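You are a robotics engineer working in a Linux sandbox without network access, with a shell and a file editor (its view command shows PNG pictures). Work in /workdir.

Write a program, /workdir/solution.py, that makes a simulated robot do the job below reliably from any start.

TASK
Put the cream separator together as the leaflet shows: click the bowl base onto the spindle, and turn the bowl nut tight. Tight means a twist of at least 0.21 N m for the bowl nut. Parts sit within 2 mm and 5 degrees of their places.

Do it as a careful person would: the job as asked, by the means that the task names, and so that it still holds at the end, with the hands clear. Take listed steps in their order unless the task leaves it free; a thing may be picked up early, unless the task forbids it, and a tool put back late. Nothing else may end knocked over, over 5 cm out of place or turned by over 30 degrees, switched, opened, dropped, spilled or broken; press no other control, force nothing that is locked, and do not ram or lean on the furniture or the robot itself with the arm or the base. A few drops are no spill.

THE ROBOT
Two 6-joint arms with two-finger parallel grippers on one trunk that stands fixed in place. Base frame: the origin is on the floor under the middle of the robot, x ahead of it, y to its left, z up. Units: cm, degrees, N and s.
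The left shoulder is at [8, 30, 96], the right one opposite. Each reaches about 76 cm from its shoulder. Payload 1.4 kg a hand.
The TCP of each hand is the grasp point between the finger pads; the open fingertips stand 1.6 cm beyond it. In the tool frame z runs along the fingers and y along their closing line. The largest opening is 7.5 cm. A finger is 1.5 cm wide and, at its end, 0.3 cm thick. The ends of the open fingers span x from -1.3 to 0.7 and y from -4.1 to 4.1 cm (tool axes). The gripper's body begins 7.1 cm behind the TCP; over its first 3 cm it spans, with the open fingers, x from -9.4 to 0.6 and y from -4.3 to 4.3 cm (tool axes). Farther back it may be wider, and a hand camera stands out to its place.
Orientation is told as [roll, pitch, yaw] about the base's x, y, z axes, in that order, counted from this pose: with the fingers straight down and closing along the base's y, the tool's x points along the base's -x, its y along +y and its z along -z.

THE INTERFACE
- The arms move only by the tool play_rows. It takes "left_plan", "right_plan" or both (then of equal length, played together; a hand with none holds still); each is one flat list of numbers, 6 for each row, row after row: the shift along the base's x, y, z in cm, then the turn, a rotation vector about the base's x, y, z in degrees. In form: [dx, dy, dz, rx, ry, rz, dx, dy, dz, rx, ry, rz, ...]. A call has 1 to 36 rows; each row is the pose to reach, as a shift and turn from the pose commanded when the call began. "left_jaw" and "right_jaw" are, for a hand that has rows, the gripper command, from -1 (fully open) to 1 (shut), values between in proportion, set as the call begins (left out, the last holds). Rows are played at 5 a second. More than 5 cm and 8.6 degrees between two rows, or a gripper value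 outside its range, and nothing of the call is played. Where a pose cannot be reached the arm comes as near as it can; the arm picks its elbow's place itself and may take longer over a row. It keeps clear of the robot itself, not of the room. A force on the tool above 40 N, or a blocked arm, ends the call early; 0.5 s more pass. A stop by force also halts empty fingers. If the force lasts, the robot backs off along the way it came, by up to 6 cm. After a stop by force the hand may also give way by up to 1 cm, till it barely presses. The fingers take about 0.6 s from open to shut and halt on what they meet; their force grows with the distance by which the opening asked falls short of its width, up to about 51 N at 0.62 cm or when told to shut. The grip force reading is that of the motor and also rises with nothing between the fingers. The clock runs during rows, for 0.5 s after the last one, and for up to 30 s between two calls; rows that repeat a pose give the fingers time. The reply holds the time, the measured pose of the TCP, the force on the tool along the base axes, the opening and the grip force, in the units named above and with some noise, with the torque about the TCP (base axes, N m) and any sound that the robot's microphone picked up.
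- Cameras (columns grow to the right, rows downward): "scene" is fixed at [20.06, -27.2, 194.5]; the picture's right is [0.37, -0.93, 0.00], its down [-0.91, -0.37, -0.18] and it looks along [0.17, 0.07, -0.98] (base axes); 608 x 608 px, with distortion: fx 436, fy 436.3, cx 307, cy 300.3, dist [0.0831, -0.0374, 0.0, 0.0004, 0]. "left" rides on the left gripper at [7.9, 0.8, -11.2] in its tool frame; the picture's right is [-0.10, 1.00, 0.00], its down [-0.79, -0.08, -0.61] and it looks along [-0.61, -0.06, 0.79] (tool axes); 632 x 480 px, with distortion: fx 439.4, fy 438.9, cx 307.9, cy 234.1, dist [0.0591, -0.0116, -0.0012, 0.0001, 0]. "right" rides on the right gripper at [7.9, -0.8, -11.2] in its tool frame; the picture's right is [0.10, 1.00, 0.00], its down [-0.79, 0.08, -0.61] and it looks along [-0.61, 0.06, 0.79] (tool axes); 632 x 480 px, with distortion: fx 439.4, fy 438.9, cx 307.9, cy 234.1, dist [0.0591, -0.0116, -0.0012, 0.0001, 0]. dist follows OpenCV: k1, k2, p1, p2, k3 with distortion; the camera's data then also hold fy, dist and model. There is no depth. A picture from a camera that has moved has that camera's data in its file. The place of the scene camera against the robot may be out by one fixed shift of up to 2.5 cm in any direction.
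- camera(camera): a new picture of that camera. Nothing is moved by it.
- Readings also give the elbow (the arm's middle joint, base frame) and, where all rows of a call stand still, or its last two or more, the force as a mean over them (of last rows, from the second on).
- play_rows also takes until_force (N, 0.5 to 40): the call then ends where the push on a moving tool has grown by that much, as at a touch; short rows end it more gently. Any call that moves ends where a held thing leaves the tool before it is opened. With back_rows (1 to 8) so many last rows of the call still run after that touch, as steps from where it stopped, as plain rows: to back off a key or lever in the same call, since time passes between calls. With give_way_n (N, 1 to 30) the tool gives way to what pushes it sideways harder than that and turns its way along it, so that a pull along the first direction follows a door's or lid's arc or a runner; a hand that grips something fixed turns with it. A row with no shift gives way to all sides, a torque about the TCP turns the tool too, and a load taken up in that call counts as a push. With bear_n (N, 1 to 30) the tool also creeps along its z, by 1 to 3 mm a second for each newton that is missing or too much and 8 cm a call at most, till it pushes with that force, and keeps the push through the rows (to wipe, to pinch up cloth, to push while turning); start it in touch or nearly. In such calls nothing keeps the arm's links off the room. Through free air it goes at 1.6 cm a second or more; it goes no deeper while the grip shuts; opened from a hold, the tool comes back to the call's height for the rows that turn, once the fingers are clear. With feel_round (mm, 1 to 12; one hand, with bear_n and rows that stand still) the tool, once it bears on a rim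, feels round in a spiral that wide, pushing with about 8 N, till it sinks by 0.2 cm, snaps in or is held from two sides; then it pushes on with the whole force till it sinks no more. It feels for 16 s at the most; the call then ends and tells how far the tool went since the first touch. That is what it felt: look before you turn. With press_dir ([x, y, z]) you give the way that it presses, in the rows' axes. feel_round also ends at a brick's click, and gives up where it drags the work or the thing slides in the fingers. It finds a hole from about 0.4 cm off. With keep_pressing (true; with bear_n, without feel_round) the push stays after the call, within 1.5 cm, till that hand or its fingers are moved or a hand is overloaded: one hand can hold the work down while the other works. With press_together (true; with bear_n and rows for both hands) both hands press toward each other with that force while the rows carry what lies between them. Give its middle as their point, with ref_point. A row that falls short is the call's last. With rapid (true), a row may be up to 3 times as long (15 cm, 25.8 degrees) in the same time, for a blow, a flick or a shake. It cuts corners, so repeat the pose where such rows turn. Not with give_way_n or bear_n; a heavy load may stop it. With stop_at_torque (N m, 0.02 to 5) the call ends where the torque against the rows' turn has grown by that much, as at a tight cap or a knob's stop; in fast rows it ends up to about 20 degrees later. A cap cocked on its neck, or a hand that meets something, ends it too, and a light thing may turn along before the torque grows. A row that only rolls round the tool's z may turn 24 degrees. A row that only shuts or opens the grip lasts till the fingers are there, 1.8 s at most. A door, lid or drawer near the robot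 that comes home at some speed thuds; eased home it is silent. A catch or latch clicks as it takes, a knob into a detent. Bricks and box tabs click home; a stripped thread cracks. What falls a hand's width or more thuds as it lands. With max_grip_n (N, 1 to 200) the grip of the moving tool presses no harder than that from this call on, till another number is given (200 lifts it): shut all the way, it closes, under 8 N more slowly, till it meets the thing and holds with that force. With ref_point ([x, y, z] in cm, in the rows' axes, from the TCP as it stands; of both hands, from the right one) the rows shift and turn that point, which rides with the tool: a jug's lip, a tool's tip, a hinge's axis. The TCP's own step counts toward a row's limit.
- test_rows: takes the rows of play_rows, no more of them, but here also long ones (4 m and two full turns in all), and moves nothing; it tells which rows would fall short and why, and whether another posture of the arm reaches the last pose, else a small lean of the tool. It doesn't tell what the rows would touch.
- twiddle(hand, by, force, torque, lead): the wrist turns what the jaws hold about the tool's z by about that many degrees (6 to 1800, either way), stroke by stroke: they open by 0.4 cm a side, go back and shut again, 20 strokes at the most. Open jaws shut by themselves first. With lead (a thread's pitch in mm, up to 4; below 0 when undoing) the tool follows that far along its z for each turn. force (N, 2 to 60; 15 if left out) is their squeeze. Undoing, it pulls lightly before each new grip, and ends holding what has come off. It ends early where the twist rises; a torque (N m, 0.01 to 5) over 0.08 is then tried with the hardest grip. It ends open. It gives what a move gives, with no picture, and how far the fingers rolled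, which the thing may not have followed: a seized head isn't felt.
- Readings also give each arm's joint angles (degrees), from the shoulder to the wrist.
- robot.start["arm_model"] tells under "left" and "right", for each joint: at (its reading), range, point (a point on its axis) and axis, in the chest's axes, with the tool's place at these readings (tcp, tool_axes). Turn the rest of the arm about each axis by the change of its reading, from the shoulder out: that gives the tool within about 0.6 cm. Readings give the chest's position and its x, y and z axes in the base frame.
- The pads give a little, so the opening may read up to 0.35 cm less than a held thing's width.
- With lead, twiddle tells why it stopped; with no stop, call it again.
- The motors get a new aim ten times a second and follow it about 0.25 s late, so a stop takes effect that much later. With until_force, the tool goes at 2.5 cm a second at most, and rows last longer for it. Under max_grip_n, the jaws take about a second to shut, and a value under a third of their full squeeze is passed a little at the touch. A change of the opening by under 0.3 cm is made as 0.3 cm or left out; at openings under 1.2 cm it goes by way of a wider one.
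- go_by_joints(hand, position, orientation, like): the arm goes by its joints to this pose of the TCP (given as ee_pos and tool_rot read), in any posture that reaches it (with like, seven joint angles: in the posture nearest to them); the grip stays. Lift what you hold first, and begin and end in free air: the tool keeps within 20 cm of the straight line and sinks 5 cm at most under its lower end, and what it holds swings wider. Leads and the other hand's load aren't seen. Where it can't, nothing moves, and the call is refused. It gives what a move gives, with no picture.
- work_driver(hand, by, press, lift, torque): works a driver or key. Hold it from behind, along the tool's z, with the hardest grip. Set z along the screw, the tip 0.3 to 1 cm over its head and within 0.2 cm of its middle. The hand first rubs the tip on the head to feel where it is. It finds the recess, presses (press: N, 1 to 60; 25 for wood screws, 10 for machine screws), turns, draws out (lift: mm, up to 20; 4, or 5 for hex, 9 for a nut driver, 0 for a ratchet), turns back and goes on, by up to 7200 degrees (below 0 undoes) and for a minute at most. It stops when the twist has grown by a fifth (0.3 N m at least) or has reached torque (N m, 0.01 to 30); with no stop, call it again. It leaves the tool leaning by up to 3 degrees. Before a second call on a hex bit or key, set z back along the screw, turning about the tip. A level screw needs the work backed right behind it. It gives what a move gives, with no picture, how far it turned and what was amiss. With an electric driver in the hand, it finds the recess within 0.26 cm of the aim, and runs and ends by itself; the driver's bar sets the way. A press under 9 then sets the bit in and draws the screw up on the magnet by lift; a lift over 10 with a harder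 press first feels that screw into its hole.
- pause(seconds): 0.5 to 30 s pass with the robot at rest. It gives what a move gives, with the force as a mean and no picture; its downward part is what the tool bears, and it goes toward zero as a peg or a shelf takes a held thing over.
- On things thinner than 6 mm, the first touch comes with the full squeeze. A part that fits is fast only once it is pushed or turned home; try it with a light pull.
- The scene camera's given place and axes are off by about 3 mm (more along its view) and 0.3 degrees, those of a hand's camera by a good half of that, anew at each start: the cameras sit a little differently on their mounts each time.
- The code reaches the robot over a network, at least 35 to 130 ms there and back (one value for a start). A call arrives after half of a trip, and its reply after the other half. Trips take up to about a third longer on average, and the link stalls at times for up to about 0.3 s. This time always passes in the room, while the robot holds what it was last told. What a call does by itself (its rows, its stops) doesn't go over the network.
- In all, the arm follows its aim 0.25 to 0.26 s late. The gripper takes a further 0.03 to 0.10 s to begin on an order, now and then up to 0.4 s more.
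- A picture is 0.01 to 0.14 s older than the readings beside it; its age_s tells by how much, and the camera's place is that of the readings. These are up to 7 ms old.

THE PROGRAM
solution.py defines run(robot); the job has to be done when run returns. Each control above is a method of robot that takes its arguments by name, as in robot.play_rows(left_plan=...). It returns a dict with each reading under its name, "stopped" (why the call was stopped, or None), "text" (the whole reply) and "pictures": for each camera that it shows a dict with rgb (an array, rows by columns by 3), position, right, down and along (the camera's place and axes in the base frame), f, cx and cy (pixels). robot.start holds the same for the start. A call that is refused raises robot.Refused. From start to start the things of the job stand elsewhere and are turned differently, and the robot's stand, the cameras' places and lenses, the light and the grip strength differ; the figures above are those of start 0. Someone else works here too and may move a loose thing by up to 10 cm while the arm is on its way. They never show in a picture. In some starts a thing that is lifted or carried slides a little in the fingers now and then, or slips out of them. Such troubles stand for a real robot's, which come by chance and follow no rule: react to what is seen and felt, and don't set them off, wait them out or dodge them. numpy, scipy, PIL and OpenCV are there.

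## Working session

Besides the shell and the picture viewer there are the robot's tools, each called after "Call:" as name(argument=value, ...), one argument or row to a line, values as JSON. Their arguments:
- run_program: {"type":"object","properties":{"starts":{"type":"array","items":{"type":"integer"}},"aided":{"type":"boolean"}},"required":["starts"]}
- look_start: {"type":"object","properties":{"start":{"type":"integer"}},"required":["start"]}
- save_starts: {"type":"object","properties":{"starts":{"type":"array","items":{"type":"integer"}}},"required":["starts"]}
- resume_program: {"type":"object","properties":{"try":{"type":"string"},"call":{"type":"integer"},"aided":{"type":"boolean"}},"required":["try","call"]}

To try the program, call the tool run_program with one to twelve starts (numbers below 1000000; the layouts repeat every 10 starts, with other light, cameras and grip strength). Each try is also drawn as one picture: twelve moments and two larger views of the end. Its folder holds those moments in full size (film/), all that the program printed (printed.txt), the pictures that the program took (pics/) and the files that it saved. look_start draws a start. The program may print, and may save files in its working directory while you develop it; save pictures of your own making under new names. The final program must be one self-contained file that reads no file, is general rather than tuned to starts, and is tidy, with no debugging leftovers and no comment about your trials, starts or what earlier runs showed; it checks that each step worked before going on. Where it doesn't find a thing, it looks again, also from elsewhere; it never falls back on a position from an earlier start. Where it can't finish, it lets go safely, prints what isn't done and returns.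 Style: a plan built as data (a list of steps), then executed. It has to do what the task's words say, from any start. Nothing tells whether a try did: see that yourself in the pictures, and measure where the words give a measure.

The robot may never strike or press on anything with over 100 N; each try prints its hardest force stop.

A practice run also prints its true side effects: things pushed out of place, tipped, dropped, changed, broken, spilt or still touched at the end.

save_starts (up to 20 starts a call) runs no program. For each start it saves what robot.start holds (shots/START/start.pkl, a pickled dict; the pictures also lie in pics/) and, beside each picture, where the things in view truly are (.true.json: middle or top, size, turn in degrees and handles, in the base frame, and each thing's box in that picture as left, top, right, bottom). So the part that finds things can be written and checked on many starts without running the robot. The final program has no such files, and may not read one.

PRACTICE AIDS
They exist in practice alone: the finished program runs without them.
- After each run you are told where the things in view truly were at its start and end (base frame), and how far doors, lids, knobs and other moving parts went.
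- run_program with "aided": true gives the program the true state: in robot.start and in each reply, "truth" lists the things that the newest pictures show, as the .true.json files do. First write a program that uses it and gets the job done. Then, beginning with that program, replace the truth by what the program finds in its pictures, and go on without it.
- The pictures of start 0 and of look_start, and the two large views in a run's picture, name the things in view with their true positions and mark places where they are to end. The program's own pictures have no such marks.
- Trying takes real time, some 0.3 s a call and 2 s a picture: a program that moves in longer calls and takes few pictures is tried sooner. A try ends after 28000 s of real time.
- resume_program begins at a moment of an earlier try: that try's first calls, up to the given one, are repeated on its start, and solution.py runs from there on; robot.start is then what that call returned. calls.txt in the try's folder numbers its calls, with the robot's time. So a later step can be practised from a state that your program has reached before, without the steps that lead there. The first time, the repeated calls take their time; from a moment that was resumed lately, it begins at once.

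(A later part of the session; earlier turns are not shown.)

```bash
cd /workdir; ls; wc -l src/*.py; cat src/g_job.py
```

```text
__pycache__
ba0.py
ba1.pkl
ba1.py
ba2.py
ba3.pkl
ba3.py
build.py
cfg.py
chan.pkl
col.py
crop.py
crops.py
cz.py
devlib.py
devpre.py
devrun.py
dv.py
e1.py
e10.py
e11.py
e2.py
e3.py
e4.py
e5.py
e6.py
e7.py
e8.py
e9.py
ed.py
err1.py
err2.py
err3.py
errdata.pkl
fin.py
final_a.py
find20.pkl
find25.pkl
fingers.py
fl.py
fz.py
geo.py
gt.pkl
hough.py
hough_peg.py
hs.py
kin.py
la.sh
late.sh
leaf.py
lg.sh
lint.py
low.py
ls.py
m1.txt
m2.txt
main.py
main_old.py
mock.py
nut.sh
pegfit.py
pics
poses.py
poses0.pkl
poses12.pkl
poses2.pkl
poses22.pkl
prof0.py
prof1.py
ps.py
raw.py
runs
seals.py
sh.py
shots
sl2.py
slips.py
solution.py
src
src_bak1
src_bak2
src_bak3
src_bak4
src_bak5
src_bak6
src_bak7
src_bak8
src_bak9
start0
t_104.py
t_askew.py
t_askplan.py
t_block.py
t_body.py
t_chan.py
t_chan2.py
t_chan3.py
t_col.py
t_col2.py
t_dropsim.py
t_dy.py
t_dy2.py
t_elbow.py
t_fall.py
t_find.py
t_fing.py
t_hold.py
t_hook.py
t_lag.py
t_load.py
t_load2.py
t_map.py
t_mem.py
t_nov.py
t_plan.py
t_push.py
t_right.py
t_route.py
t_seal.py
t_study.py
t_under.py
t_w.py
t_yaw.py
tape.py
tile.py
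under.pkl
v
vis.py
yaws.py
   106 src/a_geometry.py
   227 src/b_shapes.py
   423 src/c_picture.py
   422 src/d_arm.py
   293 src/e_world.py
   384 src/f_plan.py
   667 src/g_job.py
  2522 total
# ---------------------------------------------------------------- the job

@dataclass
class Step:
    """One part of the leaflet. Heights are those of its foot above the table."""
    kind: str
    onto: str               # the part that centres it
    seat: float
    mouth: float            # where it first has to fit
    hover: float            # where it is lined up
    within: float = 0.07    # and how closely
    yaw: float = 0          # counted from the crank
    drop: float = 0         # how far above its seat the fingers have to let it go
    play: bool = True       # whether it has any on the part that centres it
    hidden: bool = False    # whether it goes out of sight on its way down
    unguided: bool = False  # whether it has to be centred by eye
    held: str = None        # what is done before they do
    finish: str = None      # what brings it home after that


DISCS = 7
PLAN = [
    Step("bowl base", "drive unit", 8.24, 9.5, 10.4, held="click"),
    Step("bowl seal", "bowl base", 8.98, 10.2, 18.9, drop=1.3, finish="push_seal"),
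    Step("milk distributor", "bowl base", 9.92, 17.9, 18.9),
    *[Step("cone disc", "bowl base", 10.37 + .415 * i, 14.2, 18.9, .14, drop=.8) for i in range(DISCS)],
    Step("top disc", "bowl base", 10.37 + .415 * DISCS, 14.2, 18.9, .1),
    Step("bowl hood", "bowl base", 9.5, 11.2, 18.9),
    Step("bowl nut", "bowl base", 16.72, 17.95, 19.4, drop=1.1, held="start_thread", finish="tighten"),
    Step("bowl guard", "drive unit", 7.83, 8.45, 18.8),
    Step("skim spout", "bowl guard", 12.83, 13.3, 18.8, yaw=120),
    Step("cream spout", "skim spout", 14.83, 16.15, 18.8, yaw=-120),
    Step("float chamber", "cream spout", 16.75, 17.25, 18.8),
    Step("milk float", "float chamber", 18.73, 21.25, 22.1, unguided=True),
    Step("milk tank", "float chamber", 20.68, 21.25, 22.4),
    Step("tank stopper", "milk tank", 21.42, 23.2, 24.2, drop=1.1, play=False, hidden=True, held="press_in",
         finish="push_stopper"),
]
PARKED = np.array([-70, 0, 90, 80, 90, 0.])
TRIES = 8
SEATED = np.array([.2, .2, 3, 3])   # how far aside, high, leaning and turned a part may be seen on its seat
TIGHT = 0.32                        # N m as read: the twist asked for and the joints' friction
THREAD = 0.15                       # the nut's way in one turn


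class Job:
    """Carries out the steps of the plan."""

    def __init__(self, robot):
        self.world = World(robot)
        self.way_back = None

    # Getting about

    def travel(self, arm, goal):
        for other in self.world.arms:
            if other is not arm and goal is not PARKED:
                self.park(other)
        stations = route(self.world, arm, goal)
        legs = [arm.ramp(pair) for pair in zip(stations, stations[1:])]
        arm.play(np.vstack([np.vstack([rows, rows[-1]]) for rows in legs] + [goal]))

    def park(self, *arms):
        for arm in arms:
            if np.abs(arm.wish - PARKED).max() > 1:
                self.travel(arm, PARKED)

    def open_hand(self, arm, opening):
        """Sets the empty fingers to an opening; higher up if they would meet something here."""
        for _ in range(3):
            swept = np.vstack([finger_spheres(arm.pose(), width) for width in np.linspace(arm.opening, opening, 8)])
            if clearance(swept, self.world.bodies()) < 0.4:
                arm.slide(raised(arm.pose(), 3))
        arm.jaws(opening)

    def aim(self, arm, target, below, within_cm, thing=None):
        """Brings the tool to the pose that target() gives, looking again till the pictures agree."""
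        for attempt in range(5):
            if arm.solve(target())[1] > 0.05:
                raise Trouble("the place is out of reach")
            if not attempt or length(arm.offset(target())) > 2:
                self.travel(arm, arm.run_up(target()))
            arm.settle(target(), below, within_cm if attempt else 0.3)
            self.look(arm, thing)
            miss = arm.miss(arm.station(target(), below))
            log("  aim", attempt, miss)  # DEV
            if miss < within_cm * (1.3 + 0.3 * attempt):
                return
        raise Trouble("the hand does not come to rest over its place")

    # Seeing

    def survey(self):
        """Finds the parts in the scene picture, then looks them over with each hand."""
        world = self.world
        self.park(*world.arms)
        picture, close_ups = world.scene.snap(), []
        world.overview = picture
        wanted = ["drive unit"] + [step.kind for step in PLAN]
        hits = {kind: search(picture, kind, levels_of(kind)[0], *WORK_AREA) for kind in set(wanted)}
        for kind, place in share_out(wanted, hits):
            world.enter(picture, world.add(kind), place, 3.0)
            wanted.remove(kind)
        world.study(picture, world.scene, 0.1, rough=False)
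        picture.layers.clear()
        dev_picture(world, picture)  # DEV
        world.front = min((thing.place[0] for thing in world.standing()), default=35)
        for arm in world.arms[::-1]:
            azimuths = [arm.azimuth(thing.place) for thing in world.standing() if arm.distance(thing.place) < 66] or [0]
            for i, azimuth in enumerate(np.linspace(min(azimuths) + 8, max(azimuths) - 8, 5)[::-1]):
                reach, height, pitch = ((36, 97, 0), (46, 95, 22))[i % 2]
                place = arm.chain.pivots[0] * [1, 1, 0] + turned((reach, height), math.radians(azimuth))
                self.travel(arm, arm.solve(pitched(place, azimuth, pitch))[0])
                close_ups.append(world.look(arm)[0])
                close_ups[-1].layers.clear()
        for thing in world.things: log(thing.kind, thing.place, thing.yaw, thing.seen)  # DEV
        for part in [world.add(kind) for kind in wanted] + world.standing():
            if part.kind in PARTS and not part.seen:
                with suppress(Trouble):
                    self.find(part)
        if not world.drive.standing:
            raise Trouble("the drive unit is not to be seen")
        world.square_drive(close_ups)

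    def find(self, part, seat=None):
        """Looks for a part where it was last, where the scene picture suggests, on its seat and all over the table."""
        world, last = self.world, part.place * [1, 1, 0] + TABLE * UP
        known = part.place.any()
        if known and self.seek(part, last):
            return
        self.park(*world.arms)
        picture = world.scene.snap()
        hits = [hit for level in levels_of(part.kind) for hit in search(picture, part.kind, level, *WORK_AREA)]
        hits = distinct(open_hits(part.shape.radius, hits, world.taken(part, {})))
        places = [place for _, place in hits[:3]]
        if known:
            places = [*world.newcomers(picture, part)[:3], *places[:1], last]
            log("NOVEL", part.kind, places)  # DEV
            if any(self.seek(part, place) or self.seek_askew(part, place) for place in places):
                return
            if seat and self.seek_askew(part, seat.place - UP):
                return
            places = []
        places += [np.array([world.front + x, y, TABLE]) for y in range(-75, 40, 22) for x in (6, 26)]
        if not any(self.seek(part, place) for place in places):
            raise Trouble(f"the {part.kind} is not to be found")

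    def seek(self, part, place):
        """Looks for a part that stands on the table or on its stand round a place. Returns whether it is found."""
        world = self.world
        for _ in range(3):
            view = viewpoint(world, part, np.append(place[:2], TABLE))
            log("FIND", part.kind, place, bool(view))  # DEV
            if not view:
                break
            self.travel(*view)
            part.standing = False
            picture, shares = world.look(view[0])
            world.spot(picture, part, place, shares)
            if not part.standing:
                break
            world.look(view[0])
            if length((part.place - place)[:2]) < 3:
                return True
            place = part.place
        return False

    def seek_askew(self, part, place):
        """Looks from three sides for a part that lies anyhow near a place. Returns whether it is found."""
        part.standing, pictures = False, []
        for aside in (0, -40, 40):
            view = viewpoint(self.world, part, place + UP, aside)
            if view:
                self.travel(*view)
                pictures.append(self.world.look(view[0])[0])
        log("ASKEW", part.kind, place, len(pictures))  # DEV
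        if len(pictures) > 1:
            self.world.spot_askew(pictures, part, place)
        return part.standing

    def look(self, arm, thing=None):
        """Takes a picture, and makes sure of the part in the hand and of the thing that the hand is going for."""
        expected = thing and thing.pose
        picture, shares = self.world.look(arm)
        if arm.load:
            self.see_load(arm, picture)
        if thing:
            moved = length(step_between(expected, thing.pose) / [2, 2, .7, 1, 1, 15]) > 1
            thing.seen = not moved and (shares.get(thing, 0) > 0.38 or self.lies_askew(picture, thing))
            if not thing.seen:
                raise Trouble(f"the {thing.kind} is not where it was")
        return picture

    def lies_askew(self, picture, part):
        """Whether a part shows tipped on its stand."""
        if not part.stand:
            return False
        pivot, leans = part.place + UP, turned((14, 0), np.linspace(0, 2 * math.pi, 8, False))
        guesses = swayed(part.pose, pivot, np.c_[0 * leans, leans])
        pose, share = picture.best_fit(part.shape, guesses, 0.7, self.world.bodies(part), pivot, SITTING)
        log("  askew", share, step_between(part.pose, pose))  # DEV
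        return share > 0.55

    def see_load(self, arm, picture):
        """Measures how the part lies in the hand, where it may have slid."""
        part, tool, others = arm.load, arm.pose(), self.world.bodies(arm.load)
        shown, whole = (len(picture.outline(part.shape, tool @ arm.hold, bodies)) for bodies in (others, []))
        if shown < whole / 2:
            return
        grip, turn, expected = arm.grip, np.kron(np.eye(2), tool[:3, :3]), tool @ arm.hold
        spread = turn @ np.diag(np.square([.25, .06, .25, grip.wobble, 5, grip.wobble])) @ turn.T
        pads, across = carry(tool, grip.pads), tool[:3, 1]
        downs = [0, -0.3, 0.3, *np.arange(0.8, part.shape.height - GRIPS[part.kind].low, 0.8), 0.6]
        slides = [[0, 0, -down, *across * tilt] for down in downs for tilt in (0, -12, 12, -26, 26)]
        slides += [[0, 0, 0, *np.cross(across, expected[:3, 2]) * grip.wobble * lean] for lean in (-1.6, 1.6)]
        guesses = swayed(expected, pads, slides)
        pose, share = picture.best_fit(part.shape, guesses, 0.52 + grip.wobble / 40, others, pads, spread)
        log("  load", share, "moved", step_between(arm.hold, np.linalg.inv(tool) @ pose), "tilt", tilt_of(pose), "opening", arm.opening)  # DEV
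        if share < 0.36:
            raise Trouble(f"the {part.kind} is not to be seen in the hand")
        arm.hold = np.linalg.inv(tool) @ pose

    def inspect(self, arm, part, seat):
        """Measures how a part sits on its seat: its shift and turn from there. Returns whether it was seen.

        Without an arm, or if that one does not see the part, it is looked at from a step back.
        """
        world, spouted = self.world, bool(part.shape.blocks)
        for attempt in range(3):
            if arm is None or spouted or seat.hidden or attempt:
                view = viewpoint(world, part, carry(part.pose, np.array([6 * spouted, 0, 1 + 2 * attempt])))
                if view:
                    self.travel(*view)
                    arm = view[0]
            if arm is None:
                continue
            picture = self.look(arm)
            yaw = part.yaw + facing(picture, part.shape, part.pose, 30)
            guesses = [upright(part.place, yaw)] + [
                nudged(upright(seat.place, yaw), np.array([0, 0, height, *lean, 0]))
                for height in (0, .5, 1, seat.mouth) for lean in ((0, 0), (8, 0), (-8, 0), (0, 8), (0, -8))]
            pose, share = picture.best_fit(part.shape, guesses, 0.55, world.bodies(part), part.place, SITTING,
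                                           seat.place[2] - 0.3)
            part.tint = picture.tint(part.shape, pose, world.bodies(part))
            part.miss = step_between(upright(seat.place, seat.yaw if spouted else yaw), pose)
            log("  left", part.place - seat.place, share, part.miss, "tint", part.tint); dev_truth(world, part, pose)  # DEV
            if share > 0.5 - 0.05 * attempt:
                return True
        return False

    # Handling

    def take(self, part, leg):
        """Grips a part and lifts it clear."""
        world, arm, grip = self.world, leg.arm, leg.grip
        rise = grip.headroom(part)

        def grasp():
            return grip.tool(part.place, part.yaw + leg.heading, leg.pitch, leg.side)

        self.open_hand(arm, grip.opening(grip.gap))
        world.belief.blur(part.cells[:2], 0.15)
        self.aim(arm, lambda: raised(grasp(), rise), rise, 0.11, part)
        arm.slide(grasp())
        if arm.offset(grasp())[2] > 0.7:
            raise Trouble("the fingers are held up")
        arm.trim(grasp(), 0.25, 0.2)
        arm.jaws(0, 6, 9)
        arm.jaws(0, grip.force, 4)
        log("  shut", arm.offset(grasp()), arm.opening, arm.reading[arm.side + "_gripper_force"])  # DEV
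        if abs(arm.opening - grip.width) > 0.5:
            arm.jaws(grip.opening(grip.gap))
            raise Trouble(f"the fingers did not close on the {part.kind}")
< truncated lines 413-516 >
...       """Moves a part that has caught on a rim round in a spiral, under a light push, for it to drop in."""
        height, turns = leg.arm.offset(leg.tool(0))[2] - 0.1, np.linspace(0, 3, 28)
        spiral = turned([1, 0], math.pi * (1 + 2 * turns))[:, :2] * (0.15 + 0.08 * turns)[:, None]
        leg.arm.sweep(np.array([leg.tool(height, *shift) for shift in [*spiral, (0, 0)]]), 4)
        log("  circled", leg.arm.offset(leg.tool(0)))  # DEV

    def let_go(self, leg):
        """Opens the fingers and rises clear of the part."""
        arm, site, part = leg.arm, leg.site, leg.arm.load
        pose = arm.pose() @ arm.hold
        arm.load, part.stand = None, site.stand
        part.put(site.place, bearing(pose[:, 0]), [.1, .1, .06, 2], site.anchor)
        arm.jaws(leg.grip.opening(leg.grip.slack))
        arm.slide(raised(arm.pose(), leg.grip.headroom(part)))

    def draw_near(self, part):
        """Hooks the fingertips into a spout that lies too far off for a grip, and draws it nearer."""
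        if part.askew or not part.shape.blocks:
            part.seen = False
            raise Trouble(f"no grip takes the {part.kind} to its place")
        arm, yaw, pitch = best_hold(self.world, part, SPOUT_HOOK, part.pose)
        ways = [np.linspace(0, turned((far, 0), math.radians(yaw + 180 + aside)), 2 * far)
                for far in (8, 6, 4, 2) for aside in (0, -20, 20)]
        ways = [way for way in ways if room_for(self.world, part, upright(part.place + way, part.yaw)).all()]
        if not ways:
            raise Trouble(f"there is no room to draw the {part.kind} nearer")
        log("DRAW", part.place, ways[0][-1], arm.side, pitch)  # DEV
        self.open_hand(arm, SPOUT_HOOK.width)
        self.aim(arm, lambda: raised(SPOUT_HOOK.tool(part.place, yaw, pitch), 2.5), 2.5, 0.15, part)
        hook = SPOUT_HOOK.tool(part.place, yaw, pitch)
        arm.slide(hook)
        arm.trim(hook, 0.3, 0.2)
        part.seen = False
        arm.sweep(frame(hook[:3, :3], hook[:3, 3] + np.vstack([ways[0], ways[0][-2]])), 1.5)
        part.put(part.place + ways[0][-1], part.yaw, [.5, .5, .03, 10])
        arm.slide(raised(arm.pose(), 3))

    # Bringing parts home

    def click(self, leg):
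        """Presses the bowl base down till its catch is heard."""
        for force in (20, 28, 33):
            leg.arm.press(force)
            log("  press", force, step_between(upright(leg.site.place, leg.yaw), leg.arm.pose() @ leg.arm.hold), leg.arm.reading[leg.arm.side + "_ft_force"])  # DEV
            if "heard" in leg.arm.reading["text"]:
                return
        raise Trouble("the bowl base does not click onto the spindle")

    def reach_for(self, part, seat, grip, height):
        """Brings the fingers down to a part that is on its way home. Returns the arm and the tool's pose."""
        arm, yaw, pitch = best_hold(self.world, part, grip, upright(seat.place + height * UP))

        def tool():
            return grip.tool(seat.place + height * UP, yaw, pitch)

        self.open_hand(arm, grip.opening(grip.gap))
        for attempt in range(1 if grip.gap else 6):
            self.aim(arm, lambda: raised(tool(), 2.2), 1.8, 0.08 if grip.gap else 0.06)
            if not grip.gap:
                arm.slide(raised(tool(), 1.1))
                self.look(arm)
                log("  over it", arm.offset(tool()))  # DEV
                if abs(arm.offset(tool())[1]) < 0.07 + 0.015 * attempt:
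                    break
        arm.slide(tool())
        return arm, tool()

    def push(self, part, seat, grip, height, force):
        """Pushes a part down with the fingertips. Returns whether it is then seen on its seat."""
        arm, tool = self.reach_for(part, seat, grip, height)
        arm.press(force)
        log("  pushed", force, arm.offset(tool))  # DEV
        arm.slide(raised(tool, 2))
        part.put(seat.place, part.yaw, [.1, .1, .3, 2], seat.anchor)
        return self.inspect(arm, part, seat) and part.miss[2] < 0.16 and length(part.miss[3:5]) < 3

    def push_seal(self, seal, seat):
        """Pushes the seal down over the hub. One that has got off its middle has to be put on anew."""
        for force, swing in ((28, 0), (31, 35), (34, -35)):
            if self.push(seal, seat, replace(SEAL_PUSH, swing=swing), 0.2, force) and seal.tint > 0.7:
                return
            if not self.seek_askew(seal, seat.place - 1.5 * UP):
                break
            if length((seal.place - seat.place)[:2]) > 0.3 or tilt_of(seal.pose) > 14:
                break
            if seal.place[2] < seat.place[2] + 0.16 and tilt_of(seal.pose) < 3:
                return
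        seal.fitted = False
        raise Trouble("the bowl seal does not go home")

    def press_in(self, leg):
        """Presses the stopper into its socket bit by bit, so as not to shove the tank aside."""
        arm = leg.arm
        for force in (12, 19, 25, 30):
            for _ in range(3):
                height = arm.offset(leg.tool(0))[2]
                arm.slide(leg.tool(height))
                arm.press(force, np.clip(height, 0, 0.3))
                log("  press", force, arm.offset(leg.tool(0)), tilt_of(arm.pose() @ arm.hold), arm.reading[arm.side + "_ft_force"])  # DEV
                if not 0.1 < arm.offset(leg.tool(0))[2] < height - 0.15:
                    break
            if force >= 25 and arm.offset(leg.tool(0))[2] < 0.15:
                return

    def push_stopper(self, stopper, seat):
        """Pushes the stopper down by its knob if it still stands high."""
        if stopper.miss[2] > 0.16 and not any(
                self.push(stopper, seat, STOPPER_PUSH, stopper.miss[2] - 0.4, force) for force in (28, 33)):
            raise Trouble("the tank stopper does not go home")

    def start_thread(self, leg):
        """Gives the nut a first turn under a push, and makes sure that it is on its thread."""
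        arm = leg.arm
        for _ in range(3):
            poses = np.array([replace(leg, yaw=leg.yaw - turn).tool(0.85) for turn in range(0, 51, 5)])
            with suppress(Stopped):
                arm.sweep(poses[np.cumprod(arm.reaches(poses)[1]) > 0], 6, stop_at_torque=0.25)
            self.look(arm)
            log("  started", arm.offset(leg.tool(0)), tilt_of(arm.pose() @ arm.hold)); dev_truth(self.world, arm.load, arm.pose() @ arm.hold)  # DEV
            if arm.offset(leg.tool(0))[2] < leg.site.mouth - 0.12:
                return
            arm.slide(raised(arm.pose(), 2))
            self.lower(leg)
        raise Trouble("the bowl nut does not go onto its thread")

    def tighten(self, nut, seat):
        """Turns the nut down with a light grip, then bit by bit with a hard one till its twist has been felt twice."""
        world, grip, height = self.world, GRIPS[nut.kind], nut.miss[2]
        arm, tool = self.reach_for(nut, seat, grip, height)
        azimuth, pitch = arm.azimuth(seat.place), 180 - tilt_of(tool)

        def stroke(swings):
            return np.array([grip.tool(seat.place + height * UP, azimuth + swing, pitch) for swing in swings])

        def meets_twist(swings):
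            try:
                arm.sweep(stroke(swings), 4 if height > 0.75 else 2, stop_at_torque=TIGHT)
            except Stopped as stop:
                return "torque" in str(stop)
            log("   twist", swings[-1], arm.twist(seat.place), arm.opening, arm.reading[arm.side + "_gripper_force"], "off", arm.offset(stroke(swings[-1:])[0]))  # DEV
            return arm.twist(seat.place) > TIGHT

        swings = np.linspace(-56, 56, 17)
        joints, reached = arm.reaches(stroke(swings))
        swings = swings[reached & (clearance(arm.body_spheres(joints), world.bodies()) > 1)]
        sink, felt = THREAD * np.ptp(swings) / 360, 0
        for count in range(int(height / sink) + 12):
            dev_state(self)  # DEV
            down = height < 0.04
            arm.jaws(grip.opening(grip.slack), rows=1)
            arm.sweep(stroke(swings[swings > wrap(bearing(arm.pose()[:, 2]) - azimuth) - 5]))
            arm.jaws(0, 48 if down else 12, 1)
            for piece in np.array_split(swings[::-1], len(swings) // 2 if down else 1):
                felt += felt < 2 and meets_twist(piece) and down
            log("  stroke", count, height, "felt", felt)  # DEV
            height = max(height - sink, 0)
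            if count % 4 == 3 or felt == 2:
                nut.put(seat.place + height * UP, nut.yaw, [.03, .03, .12, 2], seat.anchor)
                self.look(arm)
                height = nut.place[2] - seat.place[2]
                log("  nut", height); dev_truth(world, nut, nut.pose)  # DEV
                felt *= height < 0.12
                if felt == 2:
                    break
        arm.jaws(grip.opening(grip.slack))
        arm.slide(raised(arm.pose(), grip.headroom(nut)))
        nut.miss[2] = height
        if felt < 2:
            raise Trouble("the bowl nut does not come tight")

    # The steps

    def move_on(self, part, step, patience):
        """Takes a part one leg further on its way to its seat."""
        world, seat = self.world, self.seat_of(step)
        if not (part.standing and part.seen):
            if length((part.place - seat.place)[:2]) < 3 and self.check(None, part, step, patience):
                return
            self.find(part, seat)
        if part.askew:
            leg = plan_pick_up(world, part)
            log("PICK", part.kind, leg and (leg.arm.side, leg.pitch, leg.side, wrap(part.yaw + leg.heading - leg.arm.azimuth(part.place)), leg.grip))  # DEV
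        else:
            leg = plan_leg(world, part, seat, 15) or plan_leg(world, part, seat, 50)
        if leg is None:
            self.draw_near(part)
            return
        if leg.site: log("LEG", part.kind, leg.arm.side, leg.pitch, leg.side, "swing", wrap(part.yaw + leg.heading - leg.arm.azimuth(part.place)), wrap(leg.yaw + leg.heading - leg.arm.azimuth(leg.site.place)), "to", leg.site.place, "elbow", leg.arm.solve(raised(leg.grip.tool(part.place, part.yaw + leg.heading, leg.pitch, leg.side), 3))[0][2], leg.arm.solve(leg.grip.tool(leg.site.place + leg.site.hover * UP, leg.yaw + leg.heading, leg.pitch, leg.side))[0][2])  # DEV
        try:
            self.take(part, leg)
            if not leg.site:
                self.set_aside(leg)
                return
            self.lower(leg)
            if leg.site is seat and step.held:
                getattr(self, step.held)(leg)
        except Trouble:
            part.failures.append((leg.arm, leg.pitch))
            raise
        self.let_go(leg)
        part.seen = True
        if leg.site is seat and not self.check(leg.arm, part, step, patience):
            raise Trouble(f"the {part.kind} is not to be seen where it was put")

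    def check(self, arm, part, step, patience):
        """Looks whether a part is on its seat, or on its way there for the step's finish. Returns whether it was seen."""
        seat = self.seat_of(step)
        rest = 0.6 * step.drop * bool(step.finish)
        part.put(seat.place + rest * UP, part.yaw, [.1, .1, .06 + rest / 2, 2], seat.anchor)
        part.fitted = True
        part.fitted = part.seen = part.standing = self.inspect(arm, part, seat)
        faults = np.array([length(part.miss[:2]), part.miss[2], length(part.miss[3:5]), abs(part.miss[5])])
        if part.seen and (faults > ([.7, 1.6, 20, 20] if step.finish else SEATED * patience)).any():
            part.fitted = False
            part.put(seat.place + part.miss[:3], seat.yaw + part.miss[5], [.1, .1, .1, 2], seat.anchor)
            raise Trouble(f"the {part.kind} does not sit in its place")
        return part.seen

    def seat_of(self, step):
        """A part's seat: on the middle of the part below it or, if it has play, halfway to the spindle's axis."""
        drive, below = self.world.drive, self.world.standing(step.onto)[0]
        return Site(below, step.seat, step.hover - step.seat, step.mouth - step.seat, step.drop, step.within,
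                    (drive.place - below.place)[:2] / 2 * step.play, drive.yaw + step.yaw, step.hidden, step.unguided)

    def fit(self, step):
        """Does one step of the plan. After a trouble it frees the hands and tries again."""
        world = self.world
        loose = [thing for thing in world.things if thing.kind == step.kind and not thing.fitted]
        part = min(loose, key=lambda thing: (not thing.standing, world.arms[0].distance(thing.place)))
        for attempt in range(TRIES):
            try:
                for _ in range(5):
                    if not part.fitted:
                        self.move_on(part, step, 1 + 0.2 * attempt)
                if not part.fitted:
                    raise Trouble(f"the {part.kind} does not get to its place")
                if step.finish:
                    getattr(self, step.finish)(part, self.seat_of(step))
                return
            except (Trouble, ValueError) as trouble:
                log("TROUBLE", trouble, "" if isinstance(trouble, Trouble) else traceback.format_exc())  # DEV
                for arm in world.arms:
                    self.free(arm)
                if attempt == TRIES - 1:
                    raise Trouble(trouble) from trouble
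                print(f"Trying again, as {trouble}.")

    def put_back(self, arm):
        """Sets the part in the hand back on its stand, or else on a free spot."""
        back = self.way_back
        arm.slide(raised(arm.pose(), self.world.lift_for(arm.load, arm.pose() @ arm.hold)))
        if back.site:
            self.way_back = replace(back, site=None)
            self.lower(back)
            self.let_go(back)
        else:
            self.set_aside(back)

    def free(self, arm):
        """Empties a hand and lifts it clear."""
        world = self.world
        for _ in range(3):
            with suppress(Trouble):
                if arm.load and not arm.slipped:
                    self.put_back(arm)
        if arm.load:
            with suppress(Trouble):
                gap = clearance(arm.spheres(arm.joints), world.bodies(arm.load))
                arm.slide(raised(arm.pose(), -max(gap, 0) * (not arm.slipped)))
            arm.load.put((arm.pose() @ arm.hold)[:3, 3], arm.load.yaw, [3, 3, 3, 10])
            arm.load.standing, arm.load = False, None
            with suppress(Trouble):
                arm.jaws(arm.grip.opening(arm.grip.gap))
        with suppress(Trouble):
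            if clearance(arm.spheres(arm.joints), world.bodies()) < 1.5:
                arm.jaws(arm.opening + 1)
                arm.slide(raised(arm.pose(), 5))


def run(robot):
    job = Job(robot)
    undone = list(PLAN)
    try:
        job.survey()
        while undone:
            job.fit(undone[0])
            del undone[0]
    except Trouble as trouble:
        print(f"Stopped, as {trouble}. Not done: {', '.join(step.kind for step in undone)}.")
    with suppress(Trouble):
        job.park(*job.world.arms)
```

```bash
cd /workdir; cat src/f_plan.py
```

```text
# ---------------------------------------------------------------- grips, sites and routes

@dataclass
class Grip:
    """How a part is held."""
    width: float            # of what lies between the pads
    low: float              # the fingers' lowest corner above the part's foot
    depth: float            # where along the fingers the part touches them
    aside: float = 0        # from the part's axis to the wall that is pinched
    gap: float = 0.9        # beside each finger on the way in
    slack: float = 0.45     # beside each finger when it lets go
    force: float = 200
    pitch: float = 40       # the tool's lean that suits best
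    swing: float = 0        # and its yaw, from the line out of the shoulder
    sag: float = 0          # how far the part's weight bends it toward the fingers, unknown to the joints
    wobble: float = 1.5     # how far it may lean sideways between the pads
    rise: float = 0         # how far the tool rises to be clear of a part that lies askew
    offset: tuple = (0, 0)  # from such a part's foot to where it is held, ahead and to the left of the tool

    @property
    def pads(self):
        """The point of the tool about which the part can turn."""
        return np.array([0.1, 0, self.depth])

    def opening(self, room):
        return min(self.width + 2 * room, FULL_OPENING)

    def headroom(self, part):
        """How far the tool rises from the part to be clear of it."""
        return self.rise or max(part.shape.height - self.low + 1.5, 3.0)

    def tool(self, place, yaw, pitch, side=0):
        """The tool's pose on a part whose foot is at the place."""
        axes = pitched(place, yaw, pitch)[:3, :3]
        shift = axes @ [-0.1, side * self.aside, -self.depth]
        shift[2] = self.low - min(axes[2] @ [x, 0, 1.6] for x in (FINGER_BACK, FINGER_SECTIONS[0, 1]))
        return frame(axes, place + shift + spin(UP * yaw)[:, :2] @ self.offset)


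GRIPS = {
    "bowl base": Grip(1.6, 4.5, 0, pitch=30),
    "bowl seal": Grip(.39, -.15, 1.2, aside=2.945, gap=.65, slack=.3, force=15, pitch=55),
    "milk distributor": Grip(2.36, 2.6, .3),
    "cone disc": Grip(4.96, -.75, .6, force=15, wobble=7),
    "top disc": Grip(3.08, 1.45, .8),
    "bowl hood": Grip(6.26, 2.2, .3),
    "bowl nut": Grip(3.18, .32, 1, slack=.7),
    "bowl guard": Grip(.36, 3.9, .7, aside=4.86, gap=.7, slack=.55),
    "skim spout": Grip(.28, 1.05, .9, aside=5.33, gap=.6, slack=.55),
    "cream spout": Grip(.28, 1.05, .9, aside=5.33, gap=.6, slack=.55),
    "float chamber": Grip(6.3, 2.3, .5),
    "milk float": Grip(1.4, 1.1, 1, gap=.7, slack=.3, force=25, pitch=35),
    "milk tank": Grip(.42, 4.0, .2, aside=6.69, gap=.8, slack=.6, pitch=30, sag=.11),
    "tank stopper": Grip(2.22, 6.0, .7, pitch=45),
}
# Where a part that lies askew can be held: the width there and the height on its axis.
WAISTS = {
    "bowl base": [(1.6, 4.5), (1.6, 7)],
    "bowl seal": [(.39, .2)],
    "milk distributor": [(2.36, 3.6)],
    "cone disc": [(4.96, .2)],
    "top disc": [(3.08, 2.3), (4.96, .2)],
    "bowl hood": [(6.26, 2.8), (3.98, 6.3)],
    "bowl nut": [(3.18, .62)],
    "bowl guard": [(.36, 4.8)],
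    "skim spout": [(.28, 2)],
    "cream spout": [(.28, 2)],
    "float chamber": [(6.3, 3.4)],
    "milk float": [(1.4, 1.6), (5.18, .35)],
    "milk tank": [(.42, 5.2)],
    "tank stopper": [(2.22, 7.1)],
}
RELEASES = np.arange(-30, 71, 5)                    # the tool's pitches at which such a part may be set down
SEAL_PUSH = Grip(5.6, .5, .9, gap=0)                # a fingertip on either side of the seal
STOPPER_PUSH = Grip(.6, 8.1, 1.1, gap=0, pitch=50)  # both fingertips on its knob
SPOUT_HOOK = Grip(1.5, 1.45, 5.4, gap=0, pitch=55)  # both fingertips behind a spout's near wall


@dataclass
class Site:
    """A place for a part, counted from another thing."""
    anchor: Thing
    height: float               # of the part's foot above the table
    hover: float                # the height above that from which it is lowered
    mouth: float = 0            # the height above it at which it first has to fit
    drop: float = 0             # the height above it at which the fingers have to let go
    within: float = 0.25        # how closely it has to be lined up
    offset: tuple = (0, 0)
    yaw: float = 0
    hidden: bool = False        # whether the part goes out of sight on its way down
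    unguided: bool = False      # whether nothing centres it there

    @property
    def stand(self):
        return None if self.anchor.kind in PARTS else self.anchor

    @property
    def place(self):
        return np.append(self.anchor.place[:2] + self.offset, TABLE + self.height)


@dataclass
class Leg:
    """One arm's move of a part to a site."""
    grip: Grip
    arm: Arm
    pitch: float
    side: int
    heading: float              # the tool's yaw less the part's
    site: Site = None
    yaw: float = 0              # the part's at the site
    cost: float = 0
    lie: np.ndarray = None      # how the part is tipped there, if at all

    def tool(self, height, out=0, left=0):
        """The tool's pose that has the part at a height above the site, and so far outward and to the left of it."""
        shift = spin(UP * self.arm.azimuth(self.site.place)) @ [out, left - self.side * self.grip.sag, height]
        pose = upright(self.site.place + shift, self.yaw)
        return (pose if self.lie is None else pose @ self.lie) @ np.linalg.inv(self.arm.hold)


def stand_site(stand, kind):
    height = STANDS[kind][1]
    top = stand.shape.height - height
    return Site(stand, height, top + 1.9, top, within=0.07 if kind == "tank stopper" else 0.09)


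def table_site(anchor, place):
    return Site(anchor, 0, 2.5, offset=(place - anchor.place)[:2])


def room_for(world, part, poses):
    """Which of these poses on the table keep a part clear of the others."""
    return clearance(spheres_at(carry(raised(poses, 0.6), part.shape.hull()), 0.0), world.bodies(part)) > 0.55


def effort(arm, tools, rise, opening, bodies):
    """How awkward each tool pose is among some bodies, with a rise above it; infinite where it cannot be taken."""
    joints, reached = arm.reaches(np.stack([raised(tools, h) for h in (0, rise / 2, rise + 2.5)], 1))
    costs, joints = np.full(len(tools), math.inf), joints[reached.all(1)]
    if len(joints):
        fingers = clearance(finger_spheres(tools[reached.all(1)], opening), bodies)
        body = clearance(arm.body_spheres(joints), bodies).min(1)
        cramp = np.maximum(joints[..., 2] - 135, 46 - joints[..., 2]).max(1, initial=0)
        cost = (cramp / 10) ** 2 + 4 * np.maximum(0.5 - fingers, 0) + np.maximum(2.5 - body, 0)
        costs[reached.all(1)] = np.where((fingers > 0.03) & (body > 0.3), cost, math.inf)
    return costs


def holds(world, part, grip, pose, rise, room, leeway=15):
    """The ways to hold a part at a pose, with a rise above it free: {way: (cost, heading)}.

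    A way is an arm, a pitch within the leeway, a side and, for a part that is not round, the heading.
    """
    place, yaw = pose[:3, 3], bearing(pose[:, 0])
    pitches, found = [pitch for pitch in range(20, 75, 5) if abs(pitch - grip.pitch) <= leeway], {}
    for arm in [arm for arm in world.arms if arm.distance(place) < 80]:
        swing = 65 if part.shape.blocks else 45
        headings = [h for h in range(-180, 180, 10) if abs(wrap(yaw + h - arm.azimuth(place) - grip.swing)) < swing]
        ways = list(itertools.product(pitches, (1, -1) if grip.aside else (0,), headings))
        tools = np.array([grip.tool(place, yaw + heading, pitch, side) for pitch, side, heading in ways])
        costs = effort(arm, tools, rise, grip.opening(room), world.bodies(part) + [(part.shape, pose)])
        for (pitch, side, heading), tool, cost in zip(ways, tools, costs):
            swung = wrap(yaw + heading - arm.azimuth(tool[:3, 3]) - grip.swing)
            cost += ((pitch - grip.pitch) / 15) ** 2 + (swung / 30) ** 2 + part.failures.count((arm, pitch))
            way = (arm, pitch, side, heading if part.shape.blocks else None)
            if cost < found.get(way, (math.inf,))[0]:
                found[way] = (cost, heading)
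    return found


def best_hold(world, part, grip, pose):
    """The arm, the tool's yaw and the pitch that suit best to work on a part where it is."""
    ways = holds(world, part, grip, pose, 2.5, grip.gap)
    if not ways:
        raise Trouble(f"no hand gets at the {part.kind}")
    (arm, pitch, _, _), (_, heading) = min(ways.items(), key=lambda way: way[1][0])
    return arm, bearing(pose[:, 0]) + heading, pitch


def best_leg(grip, starts, ends, site, yaw):
    """The cheapest leg between the holds at two places, or None."""
    legs = [Leg(grip, *way[:3], starts[way][1], site, yaw + ends[way][1] - starts[way][1], starts[way][0] + ends[way][0])
            for way in starts if way in ends]
    return min(legs, key=lambda leg: leg.cost, default=None)


def empty_stands(world, part):
    """The sites on empty stands of a part's kind that both arms reach best."""
    taken = [other.stand for other in world.standing()]
    stands = world.standing(STANDS[part.kind][0]) if part.kind in STANDS else []
    empty = [stand for stand in stands if stand.seen and stand not in taken]
    empty.sort(key=lambda stand: max(arm.distance(stand.place) for arm in world.arms))
    return [stand_site(stand, part.kind) for stand in empty[:3]]


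def empty_spots(world, part, arms=None, reach=56):
    """The roomiest sites on the table within the reach of some arms, or of both."""
    others = [(other.shape, other.pose) for other in world.standing() if other is not part]
    spots = np.array([(world.front + x, y, TABLE + 30) for x in range(2, 25, 2) for y in range(-60, 40, 2)])
    angles = np.linspace(0, 2 * math.pi, 16, False)
    disc = np.vstack([turned((part.shape.radius * share, -29.4), angles) for share in (0.5, 1)])
    gaps = np.min([shape.clearance(within(pose, spots[:, None] + disc)).min(1) for shape, pose in others]
                  + [length((spots - shape.middle(pose))[:, :2]) - shape.radius for shape, pose in others], 0)
    far = np.max([arm.distance(spots) for arm in arms or world.arms], 0)
    merit = np.where(gaps > 1.2, np.minimum(gaps, 5) - 0.5 * np.maximum(far - reach, 0), -math.inf)
    sites = []
    while len(sites) < 3 and merit.max() > -math.inf:
        spot = spots[merit.argmax()]
        sites.append(table_site(world.drive, spot))
        merit[length(spots - spot) < 7] = -math.inf
    return sites


def plan_leg(world, part, seat, leeway):
    """The next leg of a part's way to its seat: straight there, or to a resting site for another grip."""
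    grip = GRIPS[part.kind]
    if grip.low < 0 and part.place[2] < TABLE + 1:
        grip = replace(grip, low=.06, depth=.9)
    rise = grip.headroom(part)
    starts = holds(world, part, grip, part.pose, max(rise, world.lift_for(part, part.pose)), grip.gap, leeway)
    ends = holds(world, part, grip, upright(seat.place + seat.drop * UP, seat.yaw),
                 max(seat.hover - seat.drop, rise - 2.5), grip.slack, leeway)
    direct = best_leg(grip, starts, ends, seat, seat.yaw)
    choices = [(direct.cost, direct)] if direct else []
    for site in (empty_stands(world, part) or empty_spots(world, part)) if starts else ():
        if choices and min(cost for cost, _ in choices) < 4.5:
            break
        for yaw in range(-180, 180, 30) if part.shape.blocks else (0,):
            pose = upright(site.place, yaw)
            if site.height or room_for(world, part, pose):
                middles = holds(world, part, grip, pose, max(site.hover, rise), grip.gap, leeway)
                first, second = best_leg(grip, starts, middles, site, yaw), best_leg(grip, middles, ends, seat, 0)
                if first and second:
                    choices.append((first.cost + second.cost + 3, first))
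    log("  plan", part.kind, part.place, len(starts), len(ends), "direct", direct and round(direct.cost, 1), [round(c, 1) for c, _ in choices])  # DEV
    return min(choices, key=lambda choice: choice[0])[1] if choices else None


def releases(arm, shape, holds):
    """For each hold of a part and each pitch: how badly it would be set down, and how far it would have to drop."""
    tools = pitched(0 * UP, 0, RELEASES)
    poses = tools @ holds[..., None, :, :]
    floor = np.minimum(clearance(finger_spheres(raised(tools, TABLE), 0), []) - 0.1,
                       clearance(arm.hand_spheres(raised(tools, TABLE)), []) - 0.5)
    drops = np.maximum(carry(poses, shape.hull())[..., 2].min(-1) - floor, 0)
    return (tilt_of(poses) / 22) ** 2 + 2 * drops + np.abs(RELEASES - 20) / 60, drops


def rolling(arm, pitch):
    """The poses of the part in the hand and of the tool while it is set down at a pitch and rolled up to stand.

    It turns between the pads on the way, and ends at the origin. A slender part ends in its usual hold.
    """
    shape, poses = arm.load.shape, [pitched(0 * UP, 0, pitch) @ arm.hold]
    lean, rest = bearing(poses[0][[2, 0], 2]), shape.tipping() / 4
    turn = np.clip(lean, -rest, rest) - lean
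    count = round(abs(turn) / 5)
    for _ in range(count):
        points = carry(poses[-1], shape.hull())
        poses.append(swayed(poses[-1], points[points[:, 2].argmin()], [0, 0, 0, 0, turn / count, 0]))
    pitches = np.append([pitch] * len(poses), np.linspace(pitch, GRIPS[arm.load.kind].pitch, 14 * shape.slender))
    poses = np.array(poses + poses[-1:] * (len(pitches) - len(poses)))
    poses[:, :3, 3] -= [*poses[-1, :2, 3], carry(poses[0], shape.hull())[:, 2].min()]
    axes, pads = pitched(0 * UP, 0, pitches)[:, :3, :3], arm.grip.pads
    return poses, frame(axes, carry(poses, within(arm.hold, pads[None]))[:, 0] - axes @ pads)


def askew_grips(part):
    """The grips with a level closing line on a part that lies askew: (grip, side, heading, cost)."""
    usual, axis, top = GRIPS[part.kind], part.pose[:3, 2], carry(part.pose, part.shape.hull())[:, 2].max()
    for (width, height), yaw in itertools.product(WAISTS[part.kind], bearing(axis) + np.arange(0, 360, 15)):
        ahead, left, _ = spin(UP * yaw).T
        skew, outward = abs(left @ axis), left - axis * (left @ axis)
        for side in () if skew > (0.6 if usual.aside else 0.27) else (1, -1) if usual.aside else (0,):
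            waist = axis * height + side * usual.aside * (outward / length(outward) - left)
            for under in (1.0, 0.55, 0.15):
                grip = replace(usual, width=width, low=waist[2] - under, depth=.9, slack=usual.gap, wobble=7, sag=0,
                               rise=top - part.place[2] - waist[2] + 3, offset=(waist @ ahead, waist @ left))
                yield grip, side, yaw - part.yaw, 15 * skew + 2 * (1 - under) ** 2


def plan_pick_up(world, part):
    """The hold on a part that lies askew from which it is best stood up, or None."""
    ways = [(*way, pitch) for way in askew_grips(part) for pitch in range(-30, 70, 10)]
    tools = np.array([grip.tool(part.place, part.yaw + heading, pitch, side) for grip, side, heading, _, pitch in ways])
    legs, bodies = [], world.bodies()
    for width in {way[0].width for way in ways}:
        chosen = np.array([i for i, way in enumerate(ways) if way[0].width == width])
        grip, rise = ways[chosen[0]][0], max(ways[i][0].rise for i in chosen)
        for height in np.arange(0, rise, 0.8):
            chosen = chosen[clearance(finger_spheres(raised(tools[chosen], height), grip.opening(grip.gap)), bodies) > 0]
        for arm in world.arms if len(chosen) else ():
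            costs = effort(arm, tools[chosen], max(rise, world.lift_for(part, part.pose)), grip.opening(grip.gap), bodies)
            costs += releases(arm, part.shape, np.linalg.inv(tools[chosen]) @ part.pose)[0].min(1)
            for (held, side, heading, own, pitch), cost in zip((ways[i] for i in chosen), costs):
                cost += own + 2 * part.failures.count((arm, pitch))
                legs.append(Leg(held, arm, pitch, side, heading, cost=cost))
    log("  pick up", part.kind, len(ways), sum(leg.cost < math.inf for leg in legs), min([leg.cost for leg in legs], default=None))  # DEV
    return min((leg for leg in legs if leg.cost < math.inf), key=lambda leg: leg.cost, default=None)


def plan_set_down(world, leg):
    """The rest of a leg that sets the part in the hand down on the table, or a slender one into its stand."""
    arm, part = leg.arm, leg.arm.load
    costs, drops = releases(arm, part.shape, arm.hold)
    spots, choices = empty_spots(world, part, [arm], 46), []
    for cost, drop, pitch in sorted(zip(costs, drops, RELEASES)):
        if choices and cost > min(choice.cost for choice in choices):
            break
        poses, tools = rolling(arm, pitch)
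        sites = [replace(spot, drop=drop, hover=drop + 2) for spot in spots]
        if part.shape.slender and tilt_of(poses[0]) < 4 and pitch > 25:
            sites, poses, tools = empty_stands(world, part), LEVEL[None], np.linalg.inv(arm.hold)[None]
        for site in sites:
            swings = np.arange(-120, 121, 15)
            places = upright(site.place + site.drop * UP, arm.azimuth(site.place) + swings)
            totals = cost + np.abs(swings) / 120
            for end in {0, len(poses) - 1}:
                totals += effort(arm, places @ tools[end], site.hover - site.drop, leg.grip.opening(leg.grip.slack),
                                 world.bodies(part)) / 2
                totals[~room_for(world, part, places @ poses[end]) & (not site.stand)] = math.inf
            if totals.min() < math.inf:
                choices.append(replace(leg, site=site, yaw=bearing(places[totals.argmin(), :, 0]), cost=totals.min(),
                                       pitch=pitch, lie=poses[0]))
    if not choices:
        raise Trouble(f"there is no room to set the {part.kind} down")
    return min(choices, key=lambda choice: choice.cost)


def viewpoint(world, part, place, aside=0):
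    """The arm and the joints for the best view, from so many degrees aside, of a place where a part may be; or None."""
    ways = np.array(list(itertools.product((0, -30, 30), (0, 15, 30, 45), (16, 20, 25, 30, 36))))
    bodies, views = world.bodies(), []
    for arm in world.arms:
        axes = pitched(place, arm.azimuth(place) + aside + ways[:, 0], ways[:, 1])[:, :3, :3]
        ahead = arm.mount[:3, 3] + np.outer(ways[:, 2], [-0.37, 0, 0.93])
        tools = frame(axes, place - (axes @ ahead[..., None])[..., 0])
        joints, reached = arm.reaches(tools)
        free = reached & (clearance(arm.spheres(joints), bodies) > 3)
        for way, tool, angles in zip(ways[free], tools[free], joints[free]):
            hidden = not in_sight(place[None] + UP, (tool @ arm.mount)[:3, 3], world.bodies(part))[0]
            views.append((np.abs(way - [0, 0, 21]) @ [0.1, 0.3, 1] + 30 * hidden, arm, angles))
    return min(views, key=lambda view: view[0])[1:] if views else None


def route(world, arm, goal):
    """Joint stations from where the arm is to a goal that keep the arm and its load clear of everything."""
    def via(joints, height, reach=math.inf, swing=0):
        pose = arm.pose(joints + swing * np.eye(6)[0])
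        pose[2, 3] = max(pose[2, 3], height)
        out = (pose[:3, 3] - arm.chain.pivots[0]) * [1, 1, 0]
        pose[:3, 3] -= out * max(0, 1 - reach / length(out))
        return arm.chain.solve(pose @ np.linalg.inv(arm.fingers), joints, arm.flaws)[0]

    def candidates():
        yield [start, goal]
        for swing, height in itertools.product((0, 6, -6), range(84, 117, 4)):
            up, over = via(start, height, swing=swing), via(goal, height)
            yield [start, up, over, goal]
            for reach in () if swing else (44, 35):
                yield [start, up, via(start, height, reach), via(goal, height, reach), over, goal]

    def shortfalls(stations):
        """By how much a way lacks the room that is wished for, and the room that is needed."""
        path = np.vstack([start, arm.ramp(stations, 2.0)])
        gaps = clearance(arm.spheres(path), bodies)
        gone = np.append(0, np.cumsum(length(np.diff(arm.pose(path)[:, :3, 3], axis=0))))
        wished = np.minimum(gaps[0] + 0.2 * gone, gaps[-1] + 0.2 * (gone[-1] - gone))
        return (np.minimum(wished, 2.5) - gaps).max(), (np.minimum(wished - 0.5, 0.4) - gaps).max()

    start, bodies, tried = arm.wish, world.bodies(arm.load) + [TRUNK], []
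    for stations in candidates():
        lack, harm = shortfalls(stations)
        if harm <= 0:
            tried.append((lack, stations))
        if lack < 0.15:
            break
    if not tried:
        raise Trouble("there is no free way for the arm")
    log("  route", len(tried), min(lack for lack, _ in tried))  # DEV
    return min(tried, key=lambda attempt: attempt[0])[1]
```

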